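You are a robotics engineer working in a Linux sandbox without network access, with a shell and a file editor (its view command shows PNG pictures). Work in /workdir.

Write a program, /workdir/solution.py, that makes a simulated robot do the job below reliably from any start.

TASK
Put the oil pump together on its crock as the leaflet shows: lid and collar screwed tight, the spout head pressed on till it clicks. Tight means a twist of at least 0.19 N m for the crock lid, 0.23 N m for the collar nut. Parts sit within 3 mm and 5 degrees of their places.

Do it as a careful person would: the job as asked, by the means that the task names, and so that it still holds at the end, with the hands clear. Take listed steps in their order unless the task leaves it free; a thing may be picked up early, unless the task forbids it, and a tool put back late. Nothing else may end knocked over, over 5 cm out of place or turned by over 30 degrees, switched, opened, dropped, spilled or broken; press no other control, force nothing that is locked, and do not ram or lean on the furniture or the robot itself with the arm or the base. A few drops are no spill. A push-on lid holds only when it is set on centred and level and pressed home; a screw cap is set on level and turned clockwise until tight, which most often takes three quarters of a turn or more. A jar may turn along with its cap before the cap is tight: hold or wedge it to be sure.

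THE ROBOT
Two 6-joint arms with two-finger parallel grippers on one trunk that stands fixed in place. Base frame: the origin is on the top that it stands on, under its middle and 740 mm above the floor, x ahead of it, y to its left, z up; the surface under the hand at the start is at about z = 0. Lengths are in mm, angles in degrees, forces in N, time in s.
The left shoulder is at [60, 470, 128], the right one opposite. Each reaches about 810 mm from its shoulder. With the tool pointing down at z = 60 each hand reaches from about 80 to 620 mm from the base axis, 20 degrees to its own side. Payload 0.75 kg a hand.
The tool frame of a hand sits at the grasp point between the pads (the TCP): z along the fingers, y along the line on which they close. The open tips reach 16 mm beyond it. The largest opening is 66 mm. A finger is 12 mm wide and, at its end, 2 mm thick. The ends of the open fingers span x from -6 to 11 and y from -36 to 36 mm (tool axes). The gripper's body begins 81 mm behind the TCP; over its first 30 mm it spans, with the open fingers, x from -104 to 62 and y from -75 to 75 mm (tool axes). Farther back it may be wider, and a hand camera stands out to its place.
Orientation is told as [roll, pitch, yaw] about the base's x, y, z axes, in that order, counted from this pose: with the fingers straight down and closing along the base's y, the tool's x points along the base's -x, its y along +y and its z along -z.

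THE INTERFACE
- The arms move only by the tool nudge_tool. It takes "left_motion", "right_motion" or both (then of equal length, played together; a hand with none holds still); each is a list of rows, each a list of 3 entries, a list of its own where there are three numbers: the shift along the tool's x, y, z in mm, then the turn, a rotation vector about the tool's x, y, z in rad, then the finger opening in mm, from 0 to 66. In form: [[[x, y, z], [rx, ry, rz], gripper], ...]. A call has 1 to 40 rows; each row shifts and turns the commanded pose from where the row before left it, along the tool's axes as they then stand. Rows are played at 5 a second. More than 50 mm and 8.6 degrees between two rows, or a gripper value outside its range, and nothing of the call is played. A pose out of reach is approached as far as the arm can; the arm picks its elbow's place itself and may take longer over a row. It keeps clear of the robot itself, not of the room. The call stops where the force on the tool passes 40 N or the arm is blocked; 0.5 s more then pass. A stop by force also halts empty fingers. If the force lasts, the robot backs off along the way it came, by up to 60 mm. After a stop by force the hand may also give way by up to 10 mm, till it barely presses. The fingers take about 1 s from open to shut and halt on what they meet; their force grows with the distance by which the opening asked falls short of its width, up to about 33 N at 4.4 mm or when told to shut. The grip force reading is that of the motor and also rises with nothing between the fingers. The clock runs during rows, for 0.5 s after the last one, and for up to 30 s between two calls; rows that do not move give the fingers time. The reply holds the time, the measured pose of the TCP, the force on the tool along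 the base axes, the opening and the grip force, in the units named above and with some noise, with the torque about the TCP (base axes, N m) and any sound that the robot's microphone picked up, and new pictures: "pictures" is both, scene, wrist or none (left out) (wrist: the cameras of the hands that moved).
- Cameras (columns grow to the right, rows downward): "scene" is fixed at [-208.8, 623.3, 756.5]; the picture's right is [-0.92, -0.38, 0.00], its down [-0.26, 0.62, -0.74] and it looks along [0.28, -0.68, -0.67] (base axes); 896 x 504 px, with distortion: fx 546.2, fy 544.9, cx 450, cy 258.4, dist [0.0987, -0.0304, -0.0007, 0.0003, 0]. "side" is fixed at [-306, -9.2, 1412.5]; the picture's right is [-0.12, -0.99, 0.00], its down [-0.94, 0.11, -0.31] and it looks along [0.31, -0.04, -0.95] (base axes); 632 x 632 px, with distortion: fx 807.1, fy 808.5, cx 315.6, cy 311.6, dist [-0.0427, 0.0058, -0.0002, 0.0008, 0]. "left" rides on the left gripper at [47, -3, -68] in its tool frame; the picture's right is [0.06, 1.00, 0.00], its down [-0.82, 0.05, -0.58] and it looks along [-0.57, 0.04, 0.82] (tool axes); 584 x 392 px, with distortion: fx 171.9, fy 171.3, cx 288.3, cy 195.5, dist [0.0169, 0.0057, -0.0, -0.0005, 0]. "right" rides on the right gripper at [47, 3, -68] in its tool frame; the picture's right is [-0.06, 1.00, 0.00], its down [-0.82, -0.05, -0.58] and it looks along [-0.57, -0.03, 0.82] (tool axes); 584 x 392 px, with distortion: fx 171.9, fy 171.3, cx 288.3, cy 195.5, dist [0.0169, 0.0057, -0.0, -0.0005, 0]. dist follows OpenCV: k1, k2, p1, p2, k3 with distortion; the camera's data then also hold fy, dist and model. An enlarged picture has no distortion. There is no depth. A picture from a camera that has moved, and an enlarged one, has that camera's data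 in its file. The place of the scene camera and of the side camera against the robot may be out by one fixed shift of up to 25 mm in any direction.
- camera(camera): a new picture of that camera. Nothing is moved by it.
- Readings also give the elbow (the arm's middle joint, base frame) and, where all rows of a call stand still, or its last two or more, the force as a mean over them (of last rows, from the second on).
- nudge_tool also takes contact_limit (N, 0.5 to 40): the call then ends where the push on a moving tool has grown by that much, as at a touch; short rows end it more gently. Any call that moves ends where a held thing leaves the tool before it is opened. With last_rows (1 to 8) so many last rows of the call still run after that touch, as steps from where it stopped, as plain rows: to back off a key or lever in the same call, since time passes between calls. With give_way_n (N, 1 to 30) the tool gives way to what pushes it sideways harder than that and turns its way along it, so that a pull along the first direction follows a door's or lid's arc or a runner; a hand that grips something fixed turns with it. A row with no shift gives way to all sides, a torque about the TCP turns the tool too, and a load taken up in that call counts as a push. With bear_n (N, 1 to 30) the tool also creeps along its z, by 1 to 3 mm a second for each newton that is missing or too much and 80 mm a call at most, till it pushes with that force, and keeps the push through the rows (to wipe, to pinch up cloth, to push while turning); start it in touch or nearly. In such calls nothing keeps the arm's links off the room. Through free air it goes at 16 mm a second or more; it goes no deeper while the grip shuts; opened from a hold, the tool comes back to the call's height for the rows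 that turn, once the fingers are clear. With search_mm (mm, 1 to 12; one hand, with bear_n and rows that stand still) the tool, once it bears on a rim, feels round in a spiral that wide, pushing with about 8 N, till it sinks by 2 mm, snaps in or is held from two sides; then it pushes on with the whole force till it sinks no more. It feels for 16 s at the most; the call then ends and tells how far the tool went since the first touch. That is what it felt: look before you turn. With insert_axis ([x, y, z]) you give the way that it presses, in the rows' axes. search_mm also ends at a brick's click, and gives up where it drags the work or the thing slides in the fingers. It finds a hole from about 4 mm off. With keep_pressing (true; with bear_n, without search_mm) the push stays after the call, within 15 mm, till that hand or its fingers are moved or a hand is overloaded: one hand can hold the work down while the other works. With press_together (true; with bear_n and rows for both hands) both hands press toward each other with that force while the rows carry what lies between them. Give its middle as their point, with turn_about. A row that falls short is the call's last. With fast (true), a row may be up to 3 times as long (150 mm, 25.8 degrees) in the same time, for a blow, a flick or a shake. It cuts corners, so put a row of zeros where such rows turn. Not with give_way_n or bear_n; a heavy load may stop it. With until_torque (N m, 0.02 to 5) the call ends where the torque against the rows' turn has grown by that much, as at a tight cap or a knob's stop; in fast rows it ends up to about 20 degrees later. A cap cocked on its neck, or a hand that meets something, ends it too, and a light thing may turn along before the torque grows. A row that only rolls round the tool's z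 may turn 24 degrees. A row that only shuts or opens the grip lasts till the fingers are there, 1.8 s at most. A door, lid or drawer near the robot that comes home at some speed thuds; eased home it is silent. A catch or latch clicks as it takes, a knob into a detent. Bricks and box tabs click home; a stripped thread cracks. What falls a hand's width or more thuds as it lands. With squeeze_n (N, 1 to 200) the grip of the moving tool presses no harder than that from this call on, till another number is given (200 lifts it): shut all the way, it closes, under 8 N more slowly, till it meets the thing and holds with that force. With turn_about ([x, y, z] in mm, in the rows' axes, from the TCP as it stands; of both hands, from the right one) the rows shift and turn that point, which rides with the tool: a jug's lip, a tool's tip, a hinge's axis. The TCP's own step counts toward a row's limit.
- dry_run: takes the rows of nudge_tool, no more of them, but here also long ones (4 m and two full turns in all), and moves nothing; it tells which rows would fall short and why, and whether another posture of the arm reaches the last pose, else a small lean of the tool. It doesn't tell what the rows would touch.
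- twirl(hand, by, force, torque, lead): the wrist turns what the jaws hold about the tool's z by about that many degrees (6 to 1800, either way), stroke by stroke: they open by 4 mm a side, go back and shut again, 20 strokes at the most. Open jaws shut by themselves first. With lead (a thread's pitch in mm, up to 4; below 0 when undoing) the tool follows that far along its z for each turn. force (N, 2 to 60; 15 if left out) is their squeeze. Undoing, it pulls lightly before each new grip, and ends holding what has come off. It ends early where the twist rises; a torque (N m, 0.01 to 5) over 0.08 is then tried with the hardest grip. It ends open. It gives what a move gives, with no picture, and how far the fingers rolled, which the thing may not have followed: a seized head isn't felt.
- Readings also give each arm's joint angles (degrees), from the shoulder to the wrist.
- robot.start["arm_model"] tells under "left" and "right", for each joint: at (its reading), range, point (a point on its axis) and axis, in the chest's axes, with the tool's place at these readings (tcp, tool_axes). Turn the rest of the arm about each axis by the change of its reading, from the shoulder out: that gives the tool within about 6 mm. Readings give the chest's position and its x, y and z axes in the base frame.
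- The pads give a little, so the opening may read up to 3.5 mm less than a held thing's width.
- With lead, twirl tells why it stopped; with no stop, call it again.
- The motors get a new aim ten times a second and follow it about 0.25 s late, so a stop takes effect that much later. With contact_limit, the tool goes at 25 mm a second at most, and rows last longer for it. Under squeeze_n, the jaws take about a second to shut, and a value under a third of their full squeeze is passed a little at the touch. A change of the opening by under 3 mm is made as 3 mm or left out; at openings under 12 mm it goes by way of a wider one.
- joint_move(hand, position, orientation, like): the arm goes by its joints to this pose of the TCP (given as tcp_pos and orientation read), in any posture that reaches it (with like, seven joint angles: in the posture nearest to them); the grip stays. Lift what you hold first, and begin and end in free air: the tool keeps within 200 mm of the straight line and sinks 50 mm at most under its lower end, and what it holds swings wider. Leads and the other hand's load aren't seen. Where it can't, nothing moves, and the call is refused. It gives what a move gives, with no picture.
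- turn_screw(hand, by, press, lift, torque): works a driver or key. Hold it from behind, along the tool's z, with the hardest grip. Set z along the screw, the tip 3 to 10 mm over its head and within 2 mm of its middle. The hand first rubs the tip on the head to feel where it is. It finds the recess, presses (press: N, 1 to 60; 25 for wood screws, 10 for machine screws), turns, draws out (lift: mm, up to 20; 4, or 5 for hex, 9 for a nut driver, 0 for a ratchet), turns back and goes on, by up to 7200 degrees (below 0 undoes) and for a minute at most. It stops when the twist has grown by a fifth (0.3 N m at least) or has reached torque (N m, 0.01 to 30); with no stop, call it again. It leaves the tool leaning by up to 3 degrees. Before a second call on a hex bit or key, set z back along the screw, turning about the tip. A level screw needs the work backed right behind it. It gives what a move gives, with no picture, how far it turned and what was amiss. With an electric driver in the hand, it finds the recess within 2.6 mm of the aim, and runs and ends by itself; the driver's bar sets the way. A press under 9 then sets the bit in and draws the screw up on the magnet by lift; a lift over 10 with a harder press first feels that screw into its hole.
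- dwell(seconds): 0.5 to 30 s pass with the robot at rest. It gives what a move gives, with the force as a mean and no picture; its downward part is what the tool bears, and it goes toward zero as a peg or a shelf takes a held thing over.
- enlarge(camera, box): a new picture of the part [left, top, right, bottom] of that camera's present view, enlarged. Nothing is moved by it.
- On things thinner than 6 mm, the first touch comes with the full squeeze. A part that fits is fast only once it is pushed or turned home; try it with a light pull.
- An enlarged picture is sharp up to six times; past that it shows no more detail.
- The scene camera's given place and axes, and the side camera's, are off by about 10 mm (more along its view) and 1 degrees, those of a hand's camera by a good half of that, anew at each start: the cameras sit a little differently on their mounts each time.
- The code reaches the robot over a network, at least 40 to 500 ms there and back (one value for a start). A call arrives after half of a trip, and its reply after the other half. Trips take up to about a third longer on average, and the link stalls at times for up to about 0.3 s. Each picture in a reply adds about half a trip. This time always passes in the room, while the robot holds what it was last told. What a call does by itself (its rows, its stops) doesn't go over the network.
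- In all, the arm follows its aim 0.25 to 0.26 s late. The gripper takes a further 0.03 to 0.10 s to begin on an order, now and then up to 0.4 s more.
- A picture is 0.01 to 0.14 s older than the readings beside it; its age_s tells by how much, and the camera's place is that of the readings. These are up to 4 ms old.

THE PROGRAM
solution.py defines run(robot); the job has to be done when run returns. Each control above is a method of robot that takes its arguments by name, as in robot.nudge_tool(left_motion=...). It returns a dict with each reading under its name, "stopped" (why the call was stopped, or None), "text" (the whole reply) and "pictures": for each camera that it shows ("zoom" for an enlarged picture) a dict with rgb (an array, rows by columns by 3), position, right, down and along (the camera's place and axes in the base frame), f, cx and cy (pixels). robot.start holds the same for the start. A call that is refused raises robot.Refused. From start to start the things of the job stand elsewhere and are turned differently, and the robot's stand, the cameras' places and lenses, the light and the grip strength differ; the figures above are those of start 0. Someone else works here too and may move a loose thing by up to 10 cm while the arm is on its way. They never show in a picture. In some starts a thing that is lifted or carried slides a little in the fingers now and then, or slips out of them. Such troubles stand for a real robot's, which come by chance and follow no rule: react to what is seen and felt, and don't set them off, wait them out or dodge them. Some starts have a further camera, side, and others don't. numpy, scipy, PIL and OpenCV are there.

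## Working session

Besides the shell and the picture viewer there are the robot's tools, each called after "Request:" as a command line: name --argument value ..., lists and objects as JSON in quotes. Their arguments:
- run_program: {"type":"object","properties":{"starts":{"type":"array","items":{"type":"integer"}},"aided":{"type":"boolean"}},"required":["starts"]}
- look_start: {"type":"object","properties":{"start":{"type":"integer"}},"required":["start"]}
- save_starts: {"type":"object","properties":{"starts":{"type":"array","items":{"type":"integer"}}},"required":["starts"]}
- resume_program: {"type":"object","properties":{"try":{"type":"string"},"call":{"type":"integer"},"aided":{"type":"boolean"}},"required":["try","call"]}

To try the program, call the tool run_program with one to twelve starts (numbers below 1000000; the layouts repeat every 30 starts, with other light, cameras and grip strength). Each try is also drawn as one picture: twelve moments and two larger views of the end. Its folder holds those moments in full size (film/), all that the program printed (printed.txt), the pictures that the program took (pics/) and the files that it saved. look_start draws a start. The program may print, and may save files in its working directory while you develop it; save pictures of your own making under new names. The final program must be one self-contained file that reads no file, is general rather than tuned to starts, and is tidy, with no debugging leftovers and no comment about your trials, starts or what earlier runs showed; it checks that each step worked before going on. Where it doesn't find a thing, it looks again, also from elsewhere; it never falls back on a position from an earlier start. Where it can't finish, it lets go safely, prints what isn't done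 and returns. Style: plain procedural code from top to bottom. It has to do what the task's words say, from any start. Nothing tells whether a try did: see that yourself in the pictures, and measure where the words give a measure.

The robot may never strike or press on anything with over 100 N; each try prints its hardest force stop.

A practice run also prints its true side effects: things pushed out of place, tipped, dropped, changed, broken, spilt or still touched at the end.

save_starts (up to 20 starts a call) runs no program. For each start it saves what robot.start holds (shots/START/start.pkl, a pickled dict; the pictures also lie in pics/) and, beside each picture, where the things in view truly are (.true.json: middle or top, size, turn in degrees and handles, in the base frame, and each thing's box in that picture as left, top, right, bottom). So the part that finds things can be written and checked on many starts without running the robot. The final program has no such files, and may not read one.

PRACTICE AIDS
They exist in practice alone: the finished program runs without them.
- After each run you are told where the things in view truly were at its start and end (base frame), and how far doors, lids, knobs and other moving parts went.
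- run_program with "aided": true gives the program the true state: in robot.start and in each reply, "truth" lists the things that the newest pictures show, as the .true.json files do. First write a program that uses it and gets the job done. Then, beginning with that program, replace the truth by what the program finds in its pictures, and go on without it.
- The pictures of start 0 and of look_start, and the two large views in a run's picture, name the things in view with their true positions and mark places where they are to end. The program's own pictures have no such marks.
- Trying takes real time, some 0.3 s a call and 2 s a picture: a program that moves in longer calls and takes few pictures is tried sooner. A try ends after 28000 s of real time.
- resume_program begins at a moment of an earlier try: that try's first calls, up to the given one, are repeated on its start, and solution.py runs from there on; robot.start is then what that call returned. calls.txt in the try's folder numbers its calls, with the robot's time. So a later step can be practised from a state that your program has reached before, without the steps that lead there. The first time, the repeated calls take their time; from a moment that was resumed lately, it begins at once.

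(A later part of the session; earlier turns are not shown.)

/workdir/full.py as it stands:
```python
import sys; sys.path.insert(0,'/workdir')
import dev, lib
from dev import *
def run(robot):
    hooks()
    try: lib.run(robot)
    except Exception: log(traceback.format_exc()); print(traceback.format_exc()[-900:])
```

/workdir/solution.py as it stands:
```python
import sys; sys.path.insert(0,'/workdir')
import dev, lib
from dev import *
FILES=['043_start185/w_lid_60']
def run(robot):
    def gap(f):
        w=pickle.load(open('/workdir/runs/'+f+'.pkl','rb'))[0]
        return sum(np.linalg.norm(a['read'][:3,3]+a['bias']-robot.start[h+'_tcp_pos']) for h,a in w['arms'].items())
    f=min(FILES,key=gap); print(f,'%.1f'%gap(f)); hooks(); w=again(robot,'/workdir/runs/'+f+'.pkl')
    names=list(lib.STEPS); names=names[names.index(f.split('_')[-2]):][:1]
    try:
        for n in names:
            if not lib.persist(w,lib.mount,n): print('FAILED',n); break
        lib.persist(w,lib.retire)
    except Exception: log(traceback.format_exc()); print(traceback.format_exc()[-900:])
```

```bash
cd /workdir && for d in 034_start14 034_start36 036_start62 037_start92 043_start185 044_start185 044_start194 044_start212 045_start214 045_start220; do echo "== $d"; grep -n -B4 -A3 "EXC.*slipped" runs/$d/trace.txt | grep -v "fit" | cut -c1-230; done
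```

```text
== 034_start14
19-[53]   settle 0 [ 0.7 -0.2  0.5] -> [-0.   0.   0.   0.7 -0.2  0.5]
20-[54]   grip 0 -> 51.5 28.7
21-[58]   glide True 48->72 now 71.3 lag [3.  0.3 1.2 0.5] lat 2.8 Fz [-7, -6, -9, -7]
22-[59]    !! stopped in row 4 (left hand): the held thing left the tool; the commanded pose is now the measured one stopped in row 4 (left hand): the held thing left the tool; the commanded pose is now the measured one
23:[59]   EXC Mishap('the lid slipped out of the fingers')
24-[59]   truth lid [183.0, 142.0, 31.0] yaw 7.0 tilt 0 [8.0, 54.0] {}
25-[59]   truth crock [187.0, -20.0, 54.0] yaw -90.0 tilt 0 [0.0, 108.0] {}
26-[60]   grip 16.0 -> 15.8 0.0
== 034_start36
379-[465]   settle 0 [-0.5  0.6  0.4] -> [ 0.1 -0.3 -0.3 -0.5  0.6  0.4]
380-[466]   grip 0 -> 49.7 32.8
381-[470]   glide True 30->54 now 53.9 lag [ 0.9  0.8 -0.9 -0.2] lat 2.0 Fz [-5, -8, -7, -8]
382-[471]    !! stopped in row 5 (left hand): the held thing left the tool; the commanded pose is now the measured one stopped in row 5 (left hand): the held thing left the tool; the commanded pose is now the measured one
383:[471]   EXC Mishap('the collar slipped out of the fingers')
384-[471]   truth collar [97.0, 242.0, 19.0] yaw -65.0 tilt 0 [8.0, 31.0] {}
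385-[471]   truth crock [188.0, -21.0, 54.0] yaw -92.0 tilt 0 [0.0, 108.0] {}
386-[472]   grip 16.0 -> 16.1 0.2
== 036_start62
19-[53]   settle 0 [0.6 0.  0.2] -> [0.  0.4 0.1 0.6 0.  0.2]
20-[54]   grip 0 -> 52.9 32.7
21-[58]   glide True 48->72 now 72.1 lag [ 4.1  0.1  0.4 -0.1] lat 2.5 Fz [-6, -8, -8, -8]
22-[59]    !! stopped in row 7 (left hand): the held thing left the tool; the commanded pose is now the measured one stopped in row 7 (left hand): the held thing left the tool; the commanded pose is now the measured one
23:[59]   EXC Mishap('the lid slipped out of the fingers')
24-[59]   truth lid [236.0, 114.0, 30.0] yaw -24.0 tilt 9 [-2.0, 63.0] {}
25-[59]   truth crock [187.0, -20.0, 54.0] yaw -90.0 tilt 0 [0.0, 108.0] {}
26-[60]   grip 16.0 -> 16.0 0.1
== 037_start92
334-[403]   settle 0 [ 0.3 -0.1 -0.1] -> [-0.2 -0.1  0.1  0.3 -0.1 -0.1]
335-[404]   grip 0 -> 49.9 32.7
336-[408]   glide True 28->52 now 53.3 lag [ 2.3  1.8 -0.  -1.4] lat 1.7 Fz [-8, -8, -8, -5]
337-[409]    !! stopped in row 5 (left hand): the held thing left the tool; the commanded pose is now the measured one stopped in row 5 (left hand): the held thing left the tool; the commanded pose is now the measured one
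338:[409]   EXC Mishap('the collar slipped out of the fingers')
339-[409]   truth collar [38.0, 95.0, 15.0] yaw 121.0 tilt 170 [-2.0, 32.0] {}
340-[409]   truth crock [189.0, -21.0, 54.0] yaw -92.0 tilt 0 [0.0, 108.0] {}
341-[410]   grip 16.0 -> 16.0 0.1
--
480-[491]   settle 1 [ 1.4  0.3 -0.2] -> [-0.2 -0.4 -0.2 -1.  -0.3 -0.1]
481-[492]   grip 0 -> 49.5 32.5
482-[496]   glide True 23->47 now 48.4 lag [ 3.   0.9  0.3 -1. ] lat 1.3 Fz [-6, -8, -8, -8]
483-[497]    !! stopped in row 4 (left hand): the held thing left the tool; the commanded pose is now the measured one stopped in row 4 (left hand): the held thing left the tool; the commanded pose is now the measured one
484:[497]   EXC Mishap('the collar slipped out of the fingers')
485-[497]   truth collar [26.0, 93.0, 11.0] yaw 144.0 tilt 180 [0.0, 23.0] {}
486-[497]   truth crock [189.0, -21.0, 54.0] yaw -92.0 tilt 0 [0.0, 108.0] {}
487-[498]   grip 16.0 -> 16.0 0.1
== 043_start185
19-[53]   settle 0 [ 0.6 -0.5 -0.6] -> [-0.1 -0.1  0.   0.6 -0.5 -0.6]
20-[54]   grip 0 -> 53.0 33.0
21-[58]   glide True 48->72 now 73.2 lag [ 2.4 -0.3  1.1 -0.9] lat 2.1 Fz [-8, -7, -7, -7]
22-[59]    !! stopped in row 19 (left hand): the held thing left the tool; the commanded pose is now the measured one stopped in row 19 (left hand): the held thing left the tool; the commanded pose is now the measured one
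23:[59]   EXC Mishap('the lid slipped out of the fingers')
24-[59]   truth lid [263.0, -82.0, 30.0] yaw -152.0 tilt 138 [-30.0, 90.0] {}
25-[59]   truth crock [137.0, -20.0, 54.0] yaw -90.0 tilt 0 [0.0, 108.0] {}
26-[60]   grip 16.0 -> 16.0 0.1
== 044_start185
205-[177]   settle 0 [0.5 0.7 0.3] -> [ 0.2 -0.  -0.2  0.5  0.7  0.3]
206-[178]   grip 0 -> 38.8 19.2
207-[182]   glide True 129->153 now 152.2 lag [ 1.9  1.1 -1.1  0.6] lat 2.5 Fz [-7, -6, -8, -5]
208-[183]    !! stopped in row 5 (right hand): the held thing left the tool; the commanded pose is now the measured one stopped in row 5 (right hand): the held thing left the tool; the commanded pose is now the measured one
209:[183]   EXC Mishap('the barrel slipped out of the fingers')
210-[183]   truth barrel [34.0, -327.0, 68.0] yaw 179.0 tilt 1 [8.0, 128.0] {}
211-[183]   truth crock [137.0, -22.0, 54.0] yaw -93.0 tilt 0 [0.0, 108.0] {}
212-[184]   grip 16.0 -> 16.0 0.0
== 044_start194
199-[177]   settle 0 [ 0.2 -0.2 -0.7] -> [ 0.  -0.   0.2  0.2 -0.2 -0.7]
200-[178]   grip 0 -> 38.6 18.4
201-[182]   glide True 121->145 now 145.0 lag [ 1.2  0.1 -0.4 -0.2] lat 2.1 Fz [-6, -5, -6, -4]
202-[183]    !! stopped in row 6 (right hand): the held thing left the tool; the commanded pose is now the measured one stopped in row 6 (right hand): the held thing left the tool; the commanded pose is now the measured one
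203:[183]   EXC Mishap('the barrel slipped out of the fingers')
204-[183]   truth barrel [274.0, -379.0, 60.0] yaw 153.0 tilt 0 [0.0, 120.0] {}
205-[183]   truth crock [187.0, -20.0, 54.0] yaw -91.0 tilt 0 [0.0, 108.0] {}
206-[184]   grip 16.0 -> 16.1 0.1
--
402-[327]   settle 1 [ 1.5 -0.7 -0.7] -> [-0.2  0.1 -0.2 -0.4  0.6  0.5]
403-[328]   grip 0 -> 22.5 17.0
404-[332]   glide True 22->46 now 45.2 lag [ 2.3 -0.4 -1.6  1.3] lat 2.0 Fz [-7, -8, -3, -7]
405-[333]    !! stopped in row 11 (right hand): the held thing left the tool; the commanded pose is now the measured one heard: thud | stopped in row 11 (right hand): the held thing left the tool; the commanded pose is now the mea
406:[333]   EXC Mishap('the spring slipped out of the fingers')
407-[333]   truth spring [278.0, -199.0, 20.0] yaw -97.0 tilt 89 [5.0, 34.0] {}
408-[333]   truth crock [187.0, -20.0, 54.0] yaw -91.0 tilt 0 [0.0, 108.0] {}
409-[334]   grip 16.0 -> 16.1 0.1
== 044_start212
19-[54]   settle 1 [-1.4 -0.8 -1.3] -> [ 0.1 -0.2  0.1 -0.6  0.1  0.5]
20-[55]   grip 0 -> 52.8 32.5
21-[59]   glide True 48->72 now 72.2 lag [ 4.9  0.4 -0.6  0.1] lat 2.5 Fz [-8, -7, -6, -7]
22-[60]    !! stopped in row 7 (left hand): the held thing left the tool; the commanded pose is now the measured one stopped in row 7 (left hand): the held thing left the tool; the commanded pose is now the measured one
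23:[60]   EXC Mishap('the lid slipped out of the fingers')
24-[60]   truth lid [231.0, 99.0, 29.0] yaw -31.0 tilt 7 [-2.0, 60.0] {}
25-[60]   truth crock [187.0, -20.0, 54.0] yaw -90.0 tilt 0 [0.0, 108.0] {}
26-[61]   grip 16.0 -> 16.0 0.1
== 045_start214
464-[395]   settle 0 [ 0.5 -0.4  0.2] -> [ 0.4  0.3  0.2  0.5 -0.4  0.2]
465-[396]   grip 0 -> 49.6 32.9
466-[400]   glide True 29->53 now 52.9 lag [ 1.8  0.6 -0.3  0.3] lat 1.1 Fz [-7, -8, -8, -8]
467-[401]    !! stopped in row 8 (left hand): the held thing left the tool; the commanded pose is now the measured one stopped in row 8 (left hand): the held thing left the tool; the commanded pose is now the measured one
468:[401]   EXC Mishap('the collar slipped out of the fingers')
469-[401]   truth collar [331.0, 127.0, 11.0] yaw -14.0 tilt 180 [0.0, 23.0] {}
470-[401]   truth crock [189.0, -21.0, 54.0] yaw -92.0 tilt 0 [0.0, 108.0] {}
471-[402]   grip 16.0 -> 16.0 0.1
== 045_start220
462-[363]   settle 0 [ 0.3 -0.6 -0.1] -> [-0.   0.1 -0.2  0.3 -0.6 -0.1]
463-[364]   grip 0 -> 10.8 22.1
464-[368]   glide True 96->120 now 119.3 lag [ 0.3  0.  -1.1  0.9] lat 2.1 Fz [-6, -5, -6, -6]
465-[369]    !! stopped in row 4 (right hand): the held thing left the tool; the commanded pose is now the measured one stopped in row 4 (right hand): the held thing left the tool; the commanded pose is now the measured one
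466:[369]   EXC Mishap('the rod slipped out of the fingers')
467-[369]   truth rod [116.0, -303.0, 56.0] yaw -82.0 tilt 0 [8.0, 103.0] {}
468-[369]   truth crock [193.0, -23.0, 54.0] yaw -97.0 tilt 0 [0.0, 108.0] {}
469-[370]   grip 16.0 -> 16.0 0.2
```

```bash
cd /workdir && cp full.py solution.py
```

```text
(no output)
```

Request:
run_program --starts '[318,319,320,321,322,323,324,325,326,327,328,329]' --aided true

```text
start 318: the program ran to its end; ended at 985 s after 597 calls; force stops 0; side effects: none; picture: runs/048_start318/film.png
truly, at the start (base frame, mm): pump barrel middle [83.0, -306.0, 68.0], turned -156.0 degrees; valve ball middle [46.0, -153.0, 9.0], turned -114.0 degrees; pump spring middle [183.0, -203.0, 34.0], turned 114.0 degrees; piston rod middle [134.0, -297.0, 56.0], turned -87.0 degrees; crock lid middle [227.0, 220.0, 31.0], turned -90.0 degrees; collar nut middle [39.0, 167.0, 19.0], turned -107.0 degrees; spout head middle [231.0, 314.0, 25.0], turned -85.0 degrees; oil pump leaflet middle [441.0, -30.0, 133.0], turned -90.0 degrees; stoneware crock middle [187.0, -20.0, 54.0], turned -90.0 degrees; green drying board middle [181.0, -254.0, 15.0], turned -87.0 degrees; blue drying board middle [167.0, 220.0, 4.0], turned -90.0 degrees
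truly, at the end (base frame, mm): pump barrel middle [194.0, -24.0, 88.0], turned -78.0 degrees; valve ball middle [194.0, -24.0, 40.0], turned -147.0 degrees; pump spring middle [194.0, -24.0, 78.0], turned 114.0 degrees; piston rod middle [194.0, -24.0, 152.0], turned -132.0 degrees; crock lid middle [194.0, -24.0, 117.0], turned 178.0 degrees; collar nut middle [194.0, -24.0, 142.0], turned -171.0 degrees; spout head middle [164.0, -24.0, 201.0], turned -91.0 degrees; green drying board middle [181.0, -255.0, 15.0], turned -86.0 degrees; blue drying board middle [167.0, 220.0, 4.0], turned -90.0 degrees; stoneware crock middle [194.0, -24.0, 54.0], turned -100.0 degrees; napkin middle [362.0, -571.0, 16.0], its own corners [[403.0, -603.0, 1.0], [351.0, -662.0, 16.0], [258.0, -541.0, 1.0], [460.0, -445.0, 1.0]], 34% lying open; oil pump leaflet middle [441.0, -30.0, 133.0], turned -90.0 degrees
The pump is put together.

start 319: the program ran to its end; ended at 870 s after 607 calls; force stops 0; side effects: none; picture: runs/048_start319/film.png
truly, at the start (base frame, mm): pump barrel middle [232.0, -375.0, 60.0], turned 166.0 degrees; valve ball middle [93.0, -175.0, 17.0], turned -179.0 degrees; pump spring middle [276.0, -163.0, 34.0], turned -64.0 degrees; piston rod middle [117.0, -290.0, 56.0], turned -90.0 degrees; crock lid middle [223.0, 222.0, 31.0], turned -96.0 degrees; collar nut middle [89.0, 148.0, 19.0], turned 175.0 degrees; spout head middle [216.0, 316.0, 25.0], turned -103.0 degrees; oil pump leaflet middle [437.0, -109.0, 133.0], turned -86.0 degrees; stoneware crock middle [187.0, -20.0, 54.0], turned -90.0 degrees; green drying board middle [167.0, -250.0, 15.0], turned -90.0 degrees; blue drying board middle [164.0, 228.0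, 4.0], turned -96.0 degrees
truly, at the end (base frame, mm): pump barrel middle [197.0, -24.0, 88.0], turned 98.0 degrees; valve ball middle [197.0, -24.0, 40.0], turned 156.0 degrees; pump spring middle [196.0, -24.0, 78.0], turned -48.0 degrees; piston rod middle [197.0, -25.0, 152.0], turned -160.0 degrees; crock lid middle [197.0, -24.0, 117.0], turned 169.0 degrees; collar nut middle [197.0, -24.0, 142.0], turned 119.0 degrees; spout head middle [167.0, -24.0, 201.0], turned -92.0 degrees; green drying board middle [167.0, -250.0, 15.0], turned -90.0 degrees; blue drying board middle [164.0, 228.0, 4.0], turned -96.0 degrees; oil pump leaflet middle [437.0, -109.0, 133.0], turned -86.0 degrees; stoneware crock middle [197.0, -24.0, 54.0], turned -101.0 degrees; napkin middle [362.0, -571.0, 16.0], its own corners [[403.0, -603.0, 1.0], [351.0, -662.0, 16.0], [258.0, -541.0, 1.0], [460.0, -445.0, 1.0]], 34% lying open
The pump is put together.

start 320: the program ran to its end; ended at 1902 s after 1069 calls; force stops 0; side effects: none; picture: runs/048_start320/film.png
truly, at the start (base frame, mm): pump barrel middle [-21.0, -265.0, 15.0], turned -93.0 degrees; valve ball middle [285.0, -184.0, 17.0], turned -101.0 degrees; pump spring middle [89.0, -166.0, 34.0], turned -134.0 degrees; piston rod middle [120.0, -282.0, 56.0], turned -94.0 degrees; crock lid middle [235.0, 153.0, 31.0], turned 94.0 degrees; collar nut middle [93.0, 196.0, 19.0], turned -171.0 degrees; spout head middle [219.0, 342.0, 15.0], turned 125.0 degrees; oil pump leaflet middle [434.0, 31.0, 133.0], turned -96.0 degrees; stoneware crock middle [187.0, -20.0, 54.0], turned -90.0 degrees; green drying board middle [173.0, -245.0, 15.0], turned -94.0 degrees; blue drying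 board middle [167.0, 220.0, 4.0], turned -90.0 degrees
truly, at the end (base frame, mm): pump barrel middle [189.0, -23.0, 88.0], turned -73.0 degrees; valve ball middle [189.0, -23.0, 40.0], turned 176.0 degrees; pump spring middle [190.0, -23.0, 78.0], turned -162.0 degrees; piston rod middle [190.0, -23.0, 152.0], turned 25.0 degrees; crock lid middle [189.0, -23.0, 117.0], turned 16.0 degrees; collar nut middle [189.0, -23.0, 142.0], turned -77.0 degrees; spout head middle [174.0, -49.0, 201.0], turned -30.0 degrees; green drying board middle [176.0, -242.0, 15.0], turned -93.0 degrees; blue drying board middle [167.0, 220.0, 4.0], turned -90.0 degrees; stoneware crock middle [189.0, -23.0, 54.0], turned -93.0 degrees; napkin middle [362.0, -571.0, 16.0], its own corners [[402.0, -603.0, 1.0], [350.0, -662.0, 16.0], [258.0, -541.0, 1.0], [460.0, -445.0, 1.0]], 34% lying open; oil pump leaflet middle [434.0, 31.0, 133.0], turned -96.0 degrees
The collar caught on its way in; aiming again.
Mishap: the spout did not stay where it was put.
Mishap: the crock is nowhere to be seen.
Mishap: the crock is nowhere to be seen.
Mishap: the crock is nowhere to be seen.
Mishap: the crock is nowhere to be seen.
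Mishap: the crock is nowhere to be seen.
Not done: spout.

start 321: the program ran to its end; ended at 932 s after 630 calls; force stops 0; side effects: none; picture: runs/048_start321/film.png
truly, at the start (base frame, mm): pump barrel middle [-15.0, -308.0, 15.0], turned -68.0 degrees; valve ball middle [40.0, -187.0, 9.0], turned -169.0 degrees; pump spring middle [152.0, -170.0, 34.0], turned 58.0 degrees; piston rod middle [133.0, -276.0, 56.0], turned -86.0 degrees; crock lid middle [227.0, 220.0, 31.0], turned -90.0 degrees; collar nut middle [120.0, 121.0, 19.0], turned -145.0 degrees; spout head middle [85.0, 288.0, 25.0], turned -5.0 degrees; oil pump leaflet middle [444.0, -104.0, 133.0], turned -97.0 degrees; stoneware crock middle [187.0, -20.0, 54.0], turned -90.0 degrees; blue drying board middle [167.0, 220.0, 4.0], turned -90.0 degrees; green drying board middle [180.0, -233.0, 15.0], turned -86.0 degrees
truly, at the end (base frame, mm): pump barrel middle [188.0, -23.0, 88.0], turned -102.0 degrees; valve ball middle [188.0, -23.0, 40.0], turned -116.0 degrees; pump spring middle [188.0, -24.0, 78.0], turned 45.0 degrees; piston rod middle [188.0, -23.0, 152.0], turned -142.0 degrees; crock lid middle [188.0, -22.0, 117.0], turned -65.0 degrees; collar nut middle [188.0, -22.0, 142.0], turned 138.0 degrees; spout head middle [158.0, -22.0, 201.0], turned -92.0 degrees; green drying board middle [180.0, -233.0, 15.0], turned -86.0 degrees; blue drying board middle [167.0, 220.0, 4.0], turned -90.0 degrees; oil pump leaflet middle [444.0, -104.0, 133.0], turned -97.0 degrees; stoneware crock middle [188.0, -22.0, 54.0], turned -98.0 degrees; napkin middle [362.0, -571.0, 16.0], its own corners [[403.0, -603.0, 1.0], [351.0, -662.0, 16.0],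 [258.0, -541.0, 1.0], [460.0, -445.0, 1.0]], 34% lying open
The spout caught on its way in; aiming again.
The pump is put together.

start 322: the program ran to its end; ended at 1897 s after 1169 calls; force stops 0; side effects: none; picture: runs/048_start322/film.png
truly, at the start (base frame, mm): pump barrel middle [184.0, -259.0, 68.0], turned 135.0 degrees; valve ball middle [38.0, -165.0, 9.0], turned -150.0 degrees; pump spring middle [312.0, -177.0, 15.0], turned -92.0 degrees; piston rod middle [117.0, -290.0, 56.0], turned -90.0 degrees; crock lid middle [224.0, 219.0, 31.0], turned -89.0 degrees; collar nut middle [139.0, 99.0, 16.0], turned -92.0 degrees; spout head middle [85.0, 313.0, 25.0], turned -112.0 degrees; oil pump leaflet middle [433.0, -38.0, 133.0], turned -89.0 degrees; stoneware crock middle [187.0, -20.0, 54.0], turned -90.0 degrees; blue drying board middle [164.0, 218.0, 4.0], turned -89.0 degrees; green drying board middle [167.0, -250.0, 15.0], turned -90.0 degrees
truly, at the end (base frame, mm): pump barrel middle [188.0, -22.0, 88.0], turned -125.0 degrees; valve ball middle [188.0, -22.0, 40.0], turned 122.0 degrees; pump spring middle [189.0, -21.0, 78.0], turned -99.0 degrees; piston rod middle [188.0, -21.0, 152.0], turned -152.0 degrees; crock lid middle [188.0, -21.0, 117.0], turned -37.0 degrees; collar nut middle [188.0, -21.0, 142.0], turned 87.0 degrees; spout head middle [85.0, 312.0, 25.0], turned -112.0 degrees; green drying board middle [164.0, -252.0, 15.0], turned -89.0 degrees; blue drying board middle [164.0, 218.0, 4.0], turned -89.0 degrees; stoneware crock middle [188.0, -21.0, 54.0], turned -91.0 degrees; napkin middle [362.0, -571.0, 16.0], its own corners [[403.0, -603.0, 1.0], [351.0, -662.0, 16.0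], [258.0, -541.0, 1.0], [460.0, -445.0, 1.0]], 34% lying open; oil pump leaflet middle [433.0, -38.0, 133.0], turned -89.0 degrees
The spring caught on its way in; aiming again.
The spring caught on its way in; aiming again.
The spring caught on its way in; aiming again.
The spring caught on its way in; aiming again.
The spring caught on its way in; aiming again.
Mishap: the spring does not keep still in the fingers.
Mishap: the spring does not keep still in the fingers.
Mishap: the spring slipped out of the fingers.
Mishap: the crock is not where it was.
Mishap: the crock is nowhere to be seen.
Mishap: the crock is nowhere to be seen.
Mishap: the crock is nowhere to be seen.
Mishap: the crock is nowhere to be seen.
Mishap: the crock is nowhere to be seen.
Not done: spout.

start 323: the program ran to its end; ended at 1197 s after 808 calls; force stops 0; side effects: none; picture: runs/048_start323/film.png
truly, at the start (base frame, mm): pump barrel middle [188.0, -373.0, 60.0], turned 174.0 degrees; valve ball middle [38.0, -204.0, 9.0], turned -114.0 degrees; pump spring middle [268.0, -193.0, 34.0], turned -98.0 degrees; piston rod middle [117.0, -290.0, 56.0], turned -90.0 degrees; crock lid middle [180.0, 184.0, 31.0], turned 165.0 degrees; collar nut middle [116.0, 87.0, 16.0], turned -171.0 degrees; spout head middle [42.0, 286.0, 25.0], turned 21.0 degrees; oil pump leaflet middle [444.0, -100.0, 133.0], turned -90.0 degrees; stoneware crock middle [187.0, -20.0, 54.0], turned -90.0 degrees; green drying board middle [167.0, -250.0, 15.0], turned -90.0 degrees; blue drying board middle [138.0, 199.0, 4.0], turned -100.0 degrees; napkin middle [362.0, -571.0, 16.0], its own corners [[402.0, -603.0, 1.0], [350.0, -662.0, 16.0], [258.0, -541.0, 1.0],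 [460.0, -445.0, 1.0]], 34% lying open
truly, at the end (base frame, mm): pump barrel middle [188.0, -20.0, 88.0], turned 106.0 degrees; valve ball middle [188.0, -20.0, 40.0], turned -104.0 degrees; pump spring middle [188.0, -19.0, 78.0], turned -71.0 degrees; piston rod middle [188.0, -20.0, 152.0], turned -159.0 degrees; crock lid middle [188.0, -20.0, 117.0], turned 88.0 degrees; collar nut middle [188.0, -20.0, 142.0], turned -147.0 degrees; spout head middle [158.0, -20.0, 201.0], turned -90.0 degrees; green drying board middle [167.0, -251.0, 15.0], turned -90.0 degrees; blue drying board middle [138.0, 199.0, 4.0], turned -100.0 degrees; oil pump leaflet middle [444.0, -100.0, 133.0], turned -90.0 degrees; stoneware crock middle [188.0, -20.0, 54.0], turned -92.0 degrees; napkin middle [362.0, -571.0, 16.0], its own corners [[402.0, -603.0, 1.0], [350.0, -662.0, 16.0], [258.0, -541.0, 1.0], [460.0, -445.0, 1.0]], 34% lying open
Mishap: the collar slipped out of the fingers.
Mishap: the collar is no longer where it was.
Mishap: the collar is no longer where it was.
Mishap: the collar is no longer where it was.
Mishap: the collar has moved.
The pump is put together.

start 324: the program ran to its end; ended at 1054 s after 601 calls; force stops 0; side effects: none; picture: runs/048_start324/film.png
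truly, at the start (base frame, mm): pump barrel middle [355.0, -344.0, 18.0], turned -94.0 degrees; valve ball middle [51.0, -200.0, 17.0], turned 0.0 degrees; pump spring middle [160.0, -145.0, 11.0], turned 1.0 degrees; piston rod middle [119.0, -303.0, 56.0], turned -89.0 degrees; crock lid middle [225.0, 226.0, 31.0], turned -87.0 degrees; collar nut middle [120.0, 100.0, 16.0], turned -37.0 degrees; spout head middle [93.0, 265.0, 25.0], turned -87.0 degrees; oil pump leaflet middle [443.0, -3.0, 133.0], turned -90.0 degrees; stoneware crock middle [187.0, -20.0, 54.0], turned -90.0 degrees; green drying board middle [168.0, -262.0, 15.0], turned -89.0 degrees; blue drying board middle [165.0, 223.0, 4.0], turned -87.0 degrees
truly, at the end (base frame, mm): pump barrel middle [189.0, -22.0, 88.0], turned 142.0 degrees; valve ball middle [189.0, -22.0, 40.0], turned -12.0 degrees; pump spring middle [189.0, -22.0, 78.0], turned 172.0 degrees; piston rod middle [189.0, -22.0, 152.0], turned -24.0 degrees; crock lid middle [189.0, -22.0, 117.0], turned -172.0 degrees; collar nut middle [189.0, -22.0, 142.0], turned 128.0 degrees; spout head middle [159.0, -21.0, 201.0], turned -91.0 degrees; green drying board middle [168.0, -263.0, 15.0], turned -89.0 degrees; blue drying board middle [165.0, 223.0, 4.0], turned -87.0 degrees; napkin middle [362.0, -571.0, 16.0], its own corners [[402.0, -603.0, 1.0], [350.0, -662.0, 16.0], [258.0, -541.0, 1.0], [460.0, -445.0, 1.0]], 34% lying open; stoneware crock middle [189.0, -22.0, 54.0], turned -92.0 degrees; oil pump leaflet middle [443.0, -3.0, 133.0], turned -90.0 degrees
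The spout caught on its way in; aiming again.
The pump is put together.

start 325: the program ran to its end; ended at 995 s after 666 calls; force stops 0; side effects: none; picture: runs/048_start325/film.png
truly, at the start (base frame, mm): pump barrel middle [15.0, -210.0, 60.0], turned -164.0 degrees; valve ball middle [98.0, -197.0, 17.0], turned 66.0 degrees; pump spring middle [232.0, -205.0, 34.0], turned -90.0 degrees; piston rod middle [117.0, -290.0, 56.0], turned -90.0 degrees; crock lid middle [227.0, 220.0, 31.0], turned -90.0 degrees; collar nut middle [23.0, 149.0, 16.0], turned 93.0 degrees; spout head middle [171.0, 341.0, 25.0], turned 166.0 degrees; oil pump leaflet middle [442.0, -67.0, 133.0], turned -83.0 degrees; stoneware crock middle [187.0, -20.0, 54.0], turned -90.0 degrees; blue drying board middle [167.0, 220.0, 4.0], turned -90.0 degrees; green drying board middle [167.0, -250.0, 15.0], turned -90.0 degrees
truly, at the end (base frame, mm): pump barrel middle [195.0, -24.0, 88.0], turned -105.0 degrees; valve ball middle [195.0, -24.0, 40.0], turned 23.0 degrees; pump spring middle [195.0, -24.0, 78.0], turned -75.0 degrees; piston rod middle [195.0, -24.0, 152.0], turned -57.0 degrees; crock lid middle [195.0, -24.0, 117.0], turned -164.0 degrees; collar nut middle [195.0, -24.0, 142.0], turned 135.0 degrees; spout head middle [165.0, -24.0, 202.0], turned -91.0 degrees; green drying board middle [163.0, -255.0, 15.0], turned -89.0 degrees; blue drying board middle [167.0, 220.0, 4.0], turned -90.0 degrees; stoneware crock middle [195.0, -24.0, 54.0], turned -100.0 degrees; oil pump leaflet middle [442.0, -67.0, 133.0], turned -83.0 degrees; napkin middle [362.0, -571.0, 16.0], its own corners [[403.0, -603.0, 1.0], [351.0, -662.0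, 16.0], [258.0, -541.0, 1.0], [460.0, -445.0, 1.0]], 34% lying open
Mishap: the lid slipped out of the fingers.
Mishap: something is in the way of the fingers at the collar.
The pump is put together.

start 326: the program ran to its end; ended at 972 s after 649 calls; force stops 0; side effects: none; picture: runs/048_start326/film.png
truly, at the start (base frame, mm): pump barrel middle [240.0, -252.0, 68.0], turned 33.0 degrees; valve ball middle [52.0, -201.0, 17.0], turned 117.0 degrees; pump spring middle [153.0, -122.0, 11.0], turned -180.0 degrees; piston rod middle [117.0, -290.0, 56.0], turned -90.0 degrees; crock lid middle [224.0, 131.0, 31.0], turned -50.0 degrees; collar nut middle [103.0, 184.0, 19.0], turned -52.0 degrees; spout head middle [78.0, 347.0, 15.0], turned 134.0 degrees; napkin middle [362.0, -571.0, 16.0], its own corners [[402.0, -603.0, 1.0], [350.0, -662.0, 16.0], [258.0, -541.0, 1.0], [460.0, -445.0, 1.0]], 34% lying open; oil pump leaflet middle [441.0, 18.0, 133.0], turned -87.0 degrees; blue drying board middle [153.0, 220.0, 4.0], turned -91.0 degrees; stoneware crock middle [187.0, -20.0, 54.0], turned -90.0 degrees; green drying board middle [167.0, -250.0, 15.0], turned -90.0 degrees
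truly, at the end (base frame, mm): pump barrel middle [197.0, -27.0, 88.0], turned 145.0 degrees; valve ball middle [197.0, -27.0, 40.0], turned 96.0 degrees; pump spring middle [196.0, -26.0, 78.0], turned 140.0 degrees; piston rod middle [197.0, -26.0, 152.0], turned -43.0 degrees; crock lid middle [197.0, -26.0, 117.0], turned 6.0 degrees; collar nut middle [197.0, -26.0, 142.0], turned -103.0 degrees; spout head middle [167.0, -25.0, 202.0], turned -92.0 degrees; green drying board middle [167.0, -251.0, 15.0], turned -90.0 degrees; oil pump leaflet middle [441.0, 18.0, 133.0], turned -87.0 degrees; stoneware crock middle [197.0, -26.0, 54.0], turned -101.0 degrees; napkin middle [362.0, -571.0, 16.0], its own corners [[402.0, -603.0, 1.0], [350.0, -662.0, 16.0], [258.0, -541.0, 1.0], [460.0, -445.0, 1.0]], 34% lying open; blue drying board middle [153.0, 220.0, 4.0], turned -91.0 degrees
Mishap: the left hand did not get where it was sent (None).
Mishap: the left hand did not get where it was sent (stopped in row 13 (left hand): the arm was blocked; the commanded pose is now the measured one).
Mishap: the left hand did not get where it was sent (None).
Mishap: the left hand did not get where it was sent (None).
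Mishap: the left hand did not get where it was sent (None).
Mishap: the left hand did not get where it was sent (None).
Mishap: the left hand did not get where it was sent (None).
The pump is put together.

start 327: the program ran to its end; ended at 1371 s after 943 calls; force stops 0; side effects: none; picture: runs/048_start327/film.png
truly, at the start (base frame, mm): pump barrel middle [67.0, -238.0, 68.0], turned 55.0 degrees; valve ball middle [62.0, -176.0, 17.0], turned -176.0 degrees; pump spring middle [315.0, -155.0, 11.0], turned 97.0 degrees; piston rod middle [126.0, -292.0, 56.0], turned -86.0 degrees; crock lid middle [227.0, 220.0, 31.0], turned -90.0 degrees; collar nut middle [193.0, 92.0, 11.0], turned -127.0 degrees; spout head middle [43.0, 305.0, 25.0], turned -75.0 degrees; oil pump leaflet middle [444.0, -35.0, 133.0], turned -92.0 degrees; stoneware crock middle [187.0, -20.0, 54.0], turned -90.0 degrees; blue drying board middle [167.0, 220.0, 4.0], turned -90.0 degrees; green drying board middle [174.0, -249.0, 15.0], turned -86.0 degrees
truly, at the end (base frame, mm): pump barrel middle [197.0, -26.0, 88.0], turned 136.0 degrees; valve ball middle [197.0, -26.0, 40.0], turned 156.0 degrees; pump spring middle [197.0, -26.0, 78.0], turned 22.0 degrees; piston rod middle [197.0, -26.0, 152.0], turned -32.0 degrees; crock lid middle [197.0, -25.0, 117.0], turned -180.0 degrees; collar nut middle [197.0, -25.0, 142.0], turned 54.0 degrees; spout head middle [130.0, 173.0, 25.0], turned -38.0 degrees; green drying board middle [174.0, -249.0, 15.0], turned -86.0 degrees; blue drying board middle [167.0, 220.0, 4.0], turned -90.0 degrees; stoneware crock middle [197.0, -25.0, 54.0], turned -105.0 degrees; napkin middle [362.0, -571.0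, 16.0], its own corners [[403.0, -603.0, 1.0], [351.0, -662.0, 16.0], [258.0, -541.0, 1.0], [460.0, -445.0, 1.0]], 34% lying open; oil pump leaflet middle [444.0, -35.0, 133.0], turned -92.0 degrees
Mishap: the crock is not where it was.
Mishap: the crock is not where it was.
Mishap: the crock is nowhere to be seen.
Mishap: the crock is nowhere to be seen.
Mishap: the crock is nowhere to be seen.
Mishap: the crock is nowhere to be seen.
Not done: spout.

start 328: the program ran to its end; ended at 943 s after 581 calls; force stops 0; side effects: none; picture: runs/048_start328/film.png
truly, at the start (base frame, mm): pump barrel middle [328.0, -418.0, 17.0], turned 26.0 degrees; valve ball middle [116.0, -179.0, 17.0], turned -44.0 degrees; pump spring middle [232.0, -205.0, 34.0], turned -90.0 degrees; piston rod middle [117.0, -290.0, 56.0], turned -90.0 degrees; crock lid middle [227.0, 220.0, 31.0], turned -90.0 degrees; collar nut middle [113.0, 105.0, 16.0], turned -142.0 degrees; spout head middle [116.0, 291.0, 25.0], turned 17.0 degrees; oil pump leaflet middle [440.0, -12.0, 133.0], turned -87.0 degrees; stoneware crock middle [187.0, -20.0, 54.0], turned -90.0 degrees; green drying board middle [167.0, -250.0, 15.0], turned -90.0 degrees; blue drying board middle [167.0, 220.0, 4.0], turned -90.0 degrees
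truly, at the end (base frame, mm): pump barrel middle [187.0, -22.0, 88.0], turned -127.0 degrees; valve ball middle [187.0, -22.0, 40.0], turned -82.0 degrees; pump spring middle [187.0, -22.0, 78.0], turned -64.0 degrees; piston rod middle [187.0, -22.0, 152.0], turned -154.0 degrees; crock lid middle [188.0, -21.0, 117.0], turned -177.0 degrees; collar nut middle [188.0, -21.0, 142.0], turned -69.0 degrees; spout head middle [157.0, -21.0, 201.0], turned -92.0 degrees; green drying board middle [167.0, -251.0, 15.0], turned -90.0 degrees; blue drying board middle [167.0, 220.0, 4.0], turned -90.0 degrees; stoneware crock middle [188.0, -21.0, 54.0], turned -91.0 degrees; napkin middle [362.0, -571.0, 15.0], its own corners [[403.0, -603.0, 1.0], [351.0, -662.0, 17.0], [258.0, -541.0, 1.0], [460.0, -445.0, 1.0]], 34% lying open; oil pump leaflet middle [440.0, -12.0, 133.0], turned -87.0 degrees
The pump is put together.

start 329: the program ran to its end; ended at 927 s after 601 calls; force stops 0; side effects: none; picture: runs/048_start329/film.png
truly, at the start (base frame, mm): pump barrel middle [164.0, -292.0, 68.0], turned -49.0 degrees; valve ball middle [146.0, -190.0, 17.0], turned -88.0 degrees; pump spring middle [87.0, -181.0, 34.0], turned 81.0 degrees; piston rod middle [88.0, -285.0, 56.0], turned -113.0 degrees; crock lid middle [227.0, 220.0, 31.0], turned -90.0 degrees; collar nut middle [185.0, 110.0, 17.0], turned -50.0 degrees; spout head middle [101.0, 308.0, 25.0], turned 169.0 degrees; oil pump leaflet middle [436.0, -111.0, 133.0], turned -83.0 degrees; stoneware crock middle [187.0, -20.0, 54.0], turned -90.0 degrees; blue drying board middle [167.0, 220.0, 4.0], turned -90.0 degrees; green drying board middle [150.0, -268.0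, 15.0], turned -113.0 degrees
truly, at the end (base frame, mm): pump barrel middle [187.0, -22.0, 88.0], turned 59.0 degrees; valve ball middle [187.0, -21.0, 40.0], turned -109.0 degrees; pump spring middle [188.0, -21.0, 78.0], turned 68.0 degrees; piston rod middle [187.0, -21.0, 152.0], turned -64.0 degrees; crock lid middle [188.0, -21.0, 117.0], turned -37.0 degrees; collar nut middle [188.0, -21.0, 142.0], turned 127.0 degrees; spout head middle [157.0, -21.0, 202.0], turned -91.0 degrees; green drying board middle [150.0, -269.0, 15.0], turned -113.0 degrees; blue drying board middle [167.0, 220.0, 4.0], turned -90.0 degrees; oil pump leaflet middle [436.0, -111.0, 133.0], turned -83.0 degrees; stoneware crock middle [188.0, -21.0, 54.0], turned -90.0 degrees; napkin middle [362.0, -571.0, 16.0], its own corners [[403.0, -603.0, 1.0], [351.0, -662.0, 16.0], [258.0, -541.0, 1.0], [460.0, -445.0, 1.0]], 34% lying open
The pump is put together.
```

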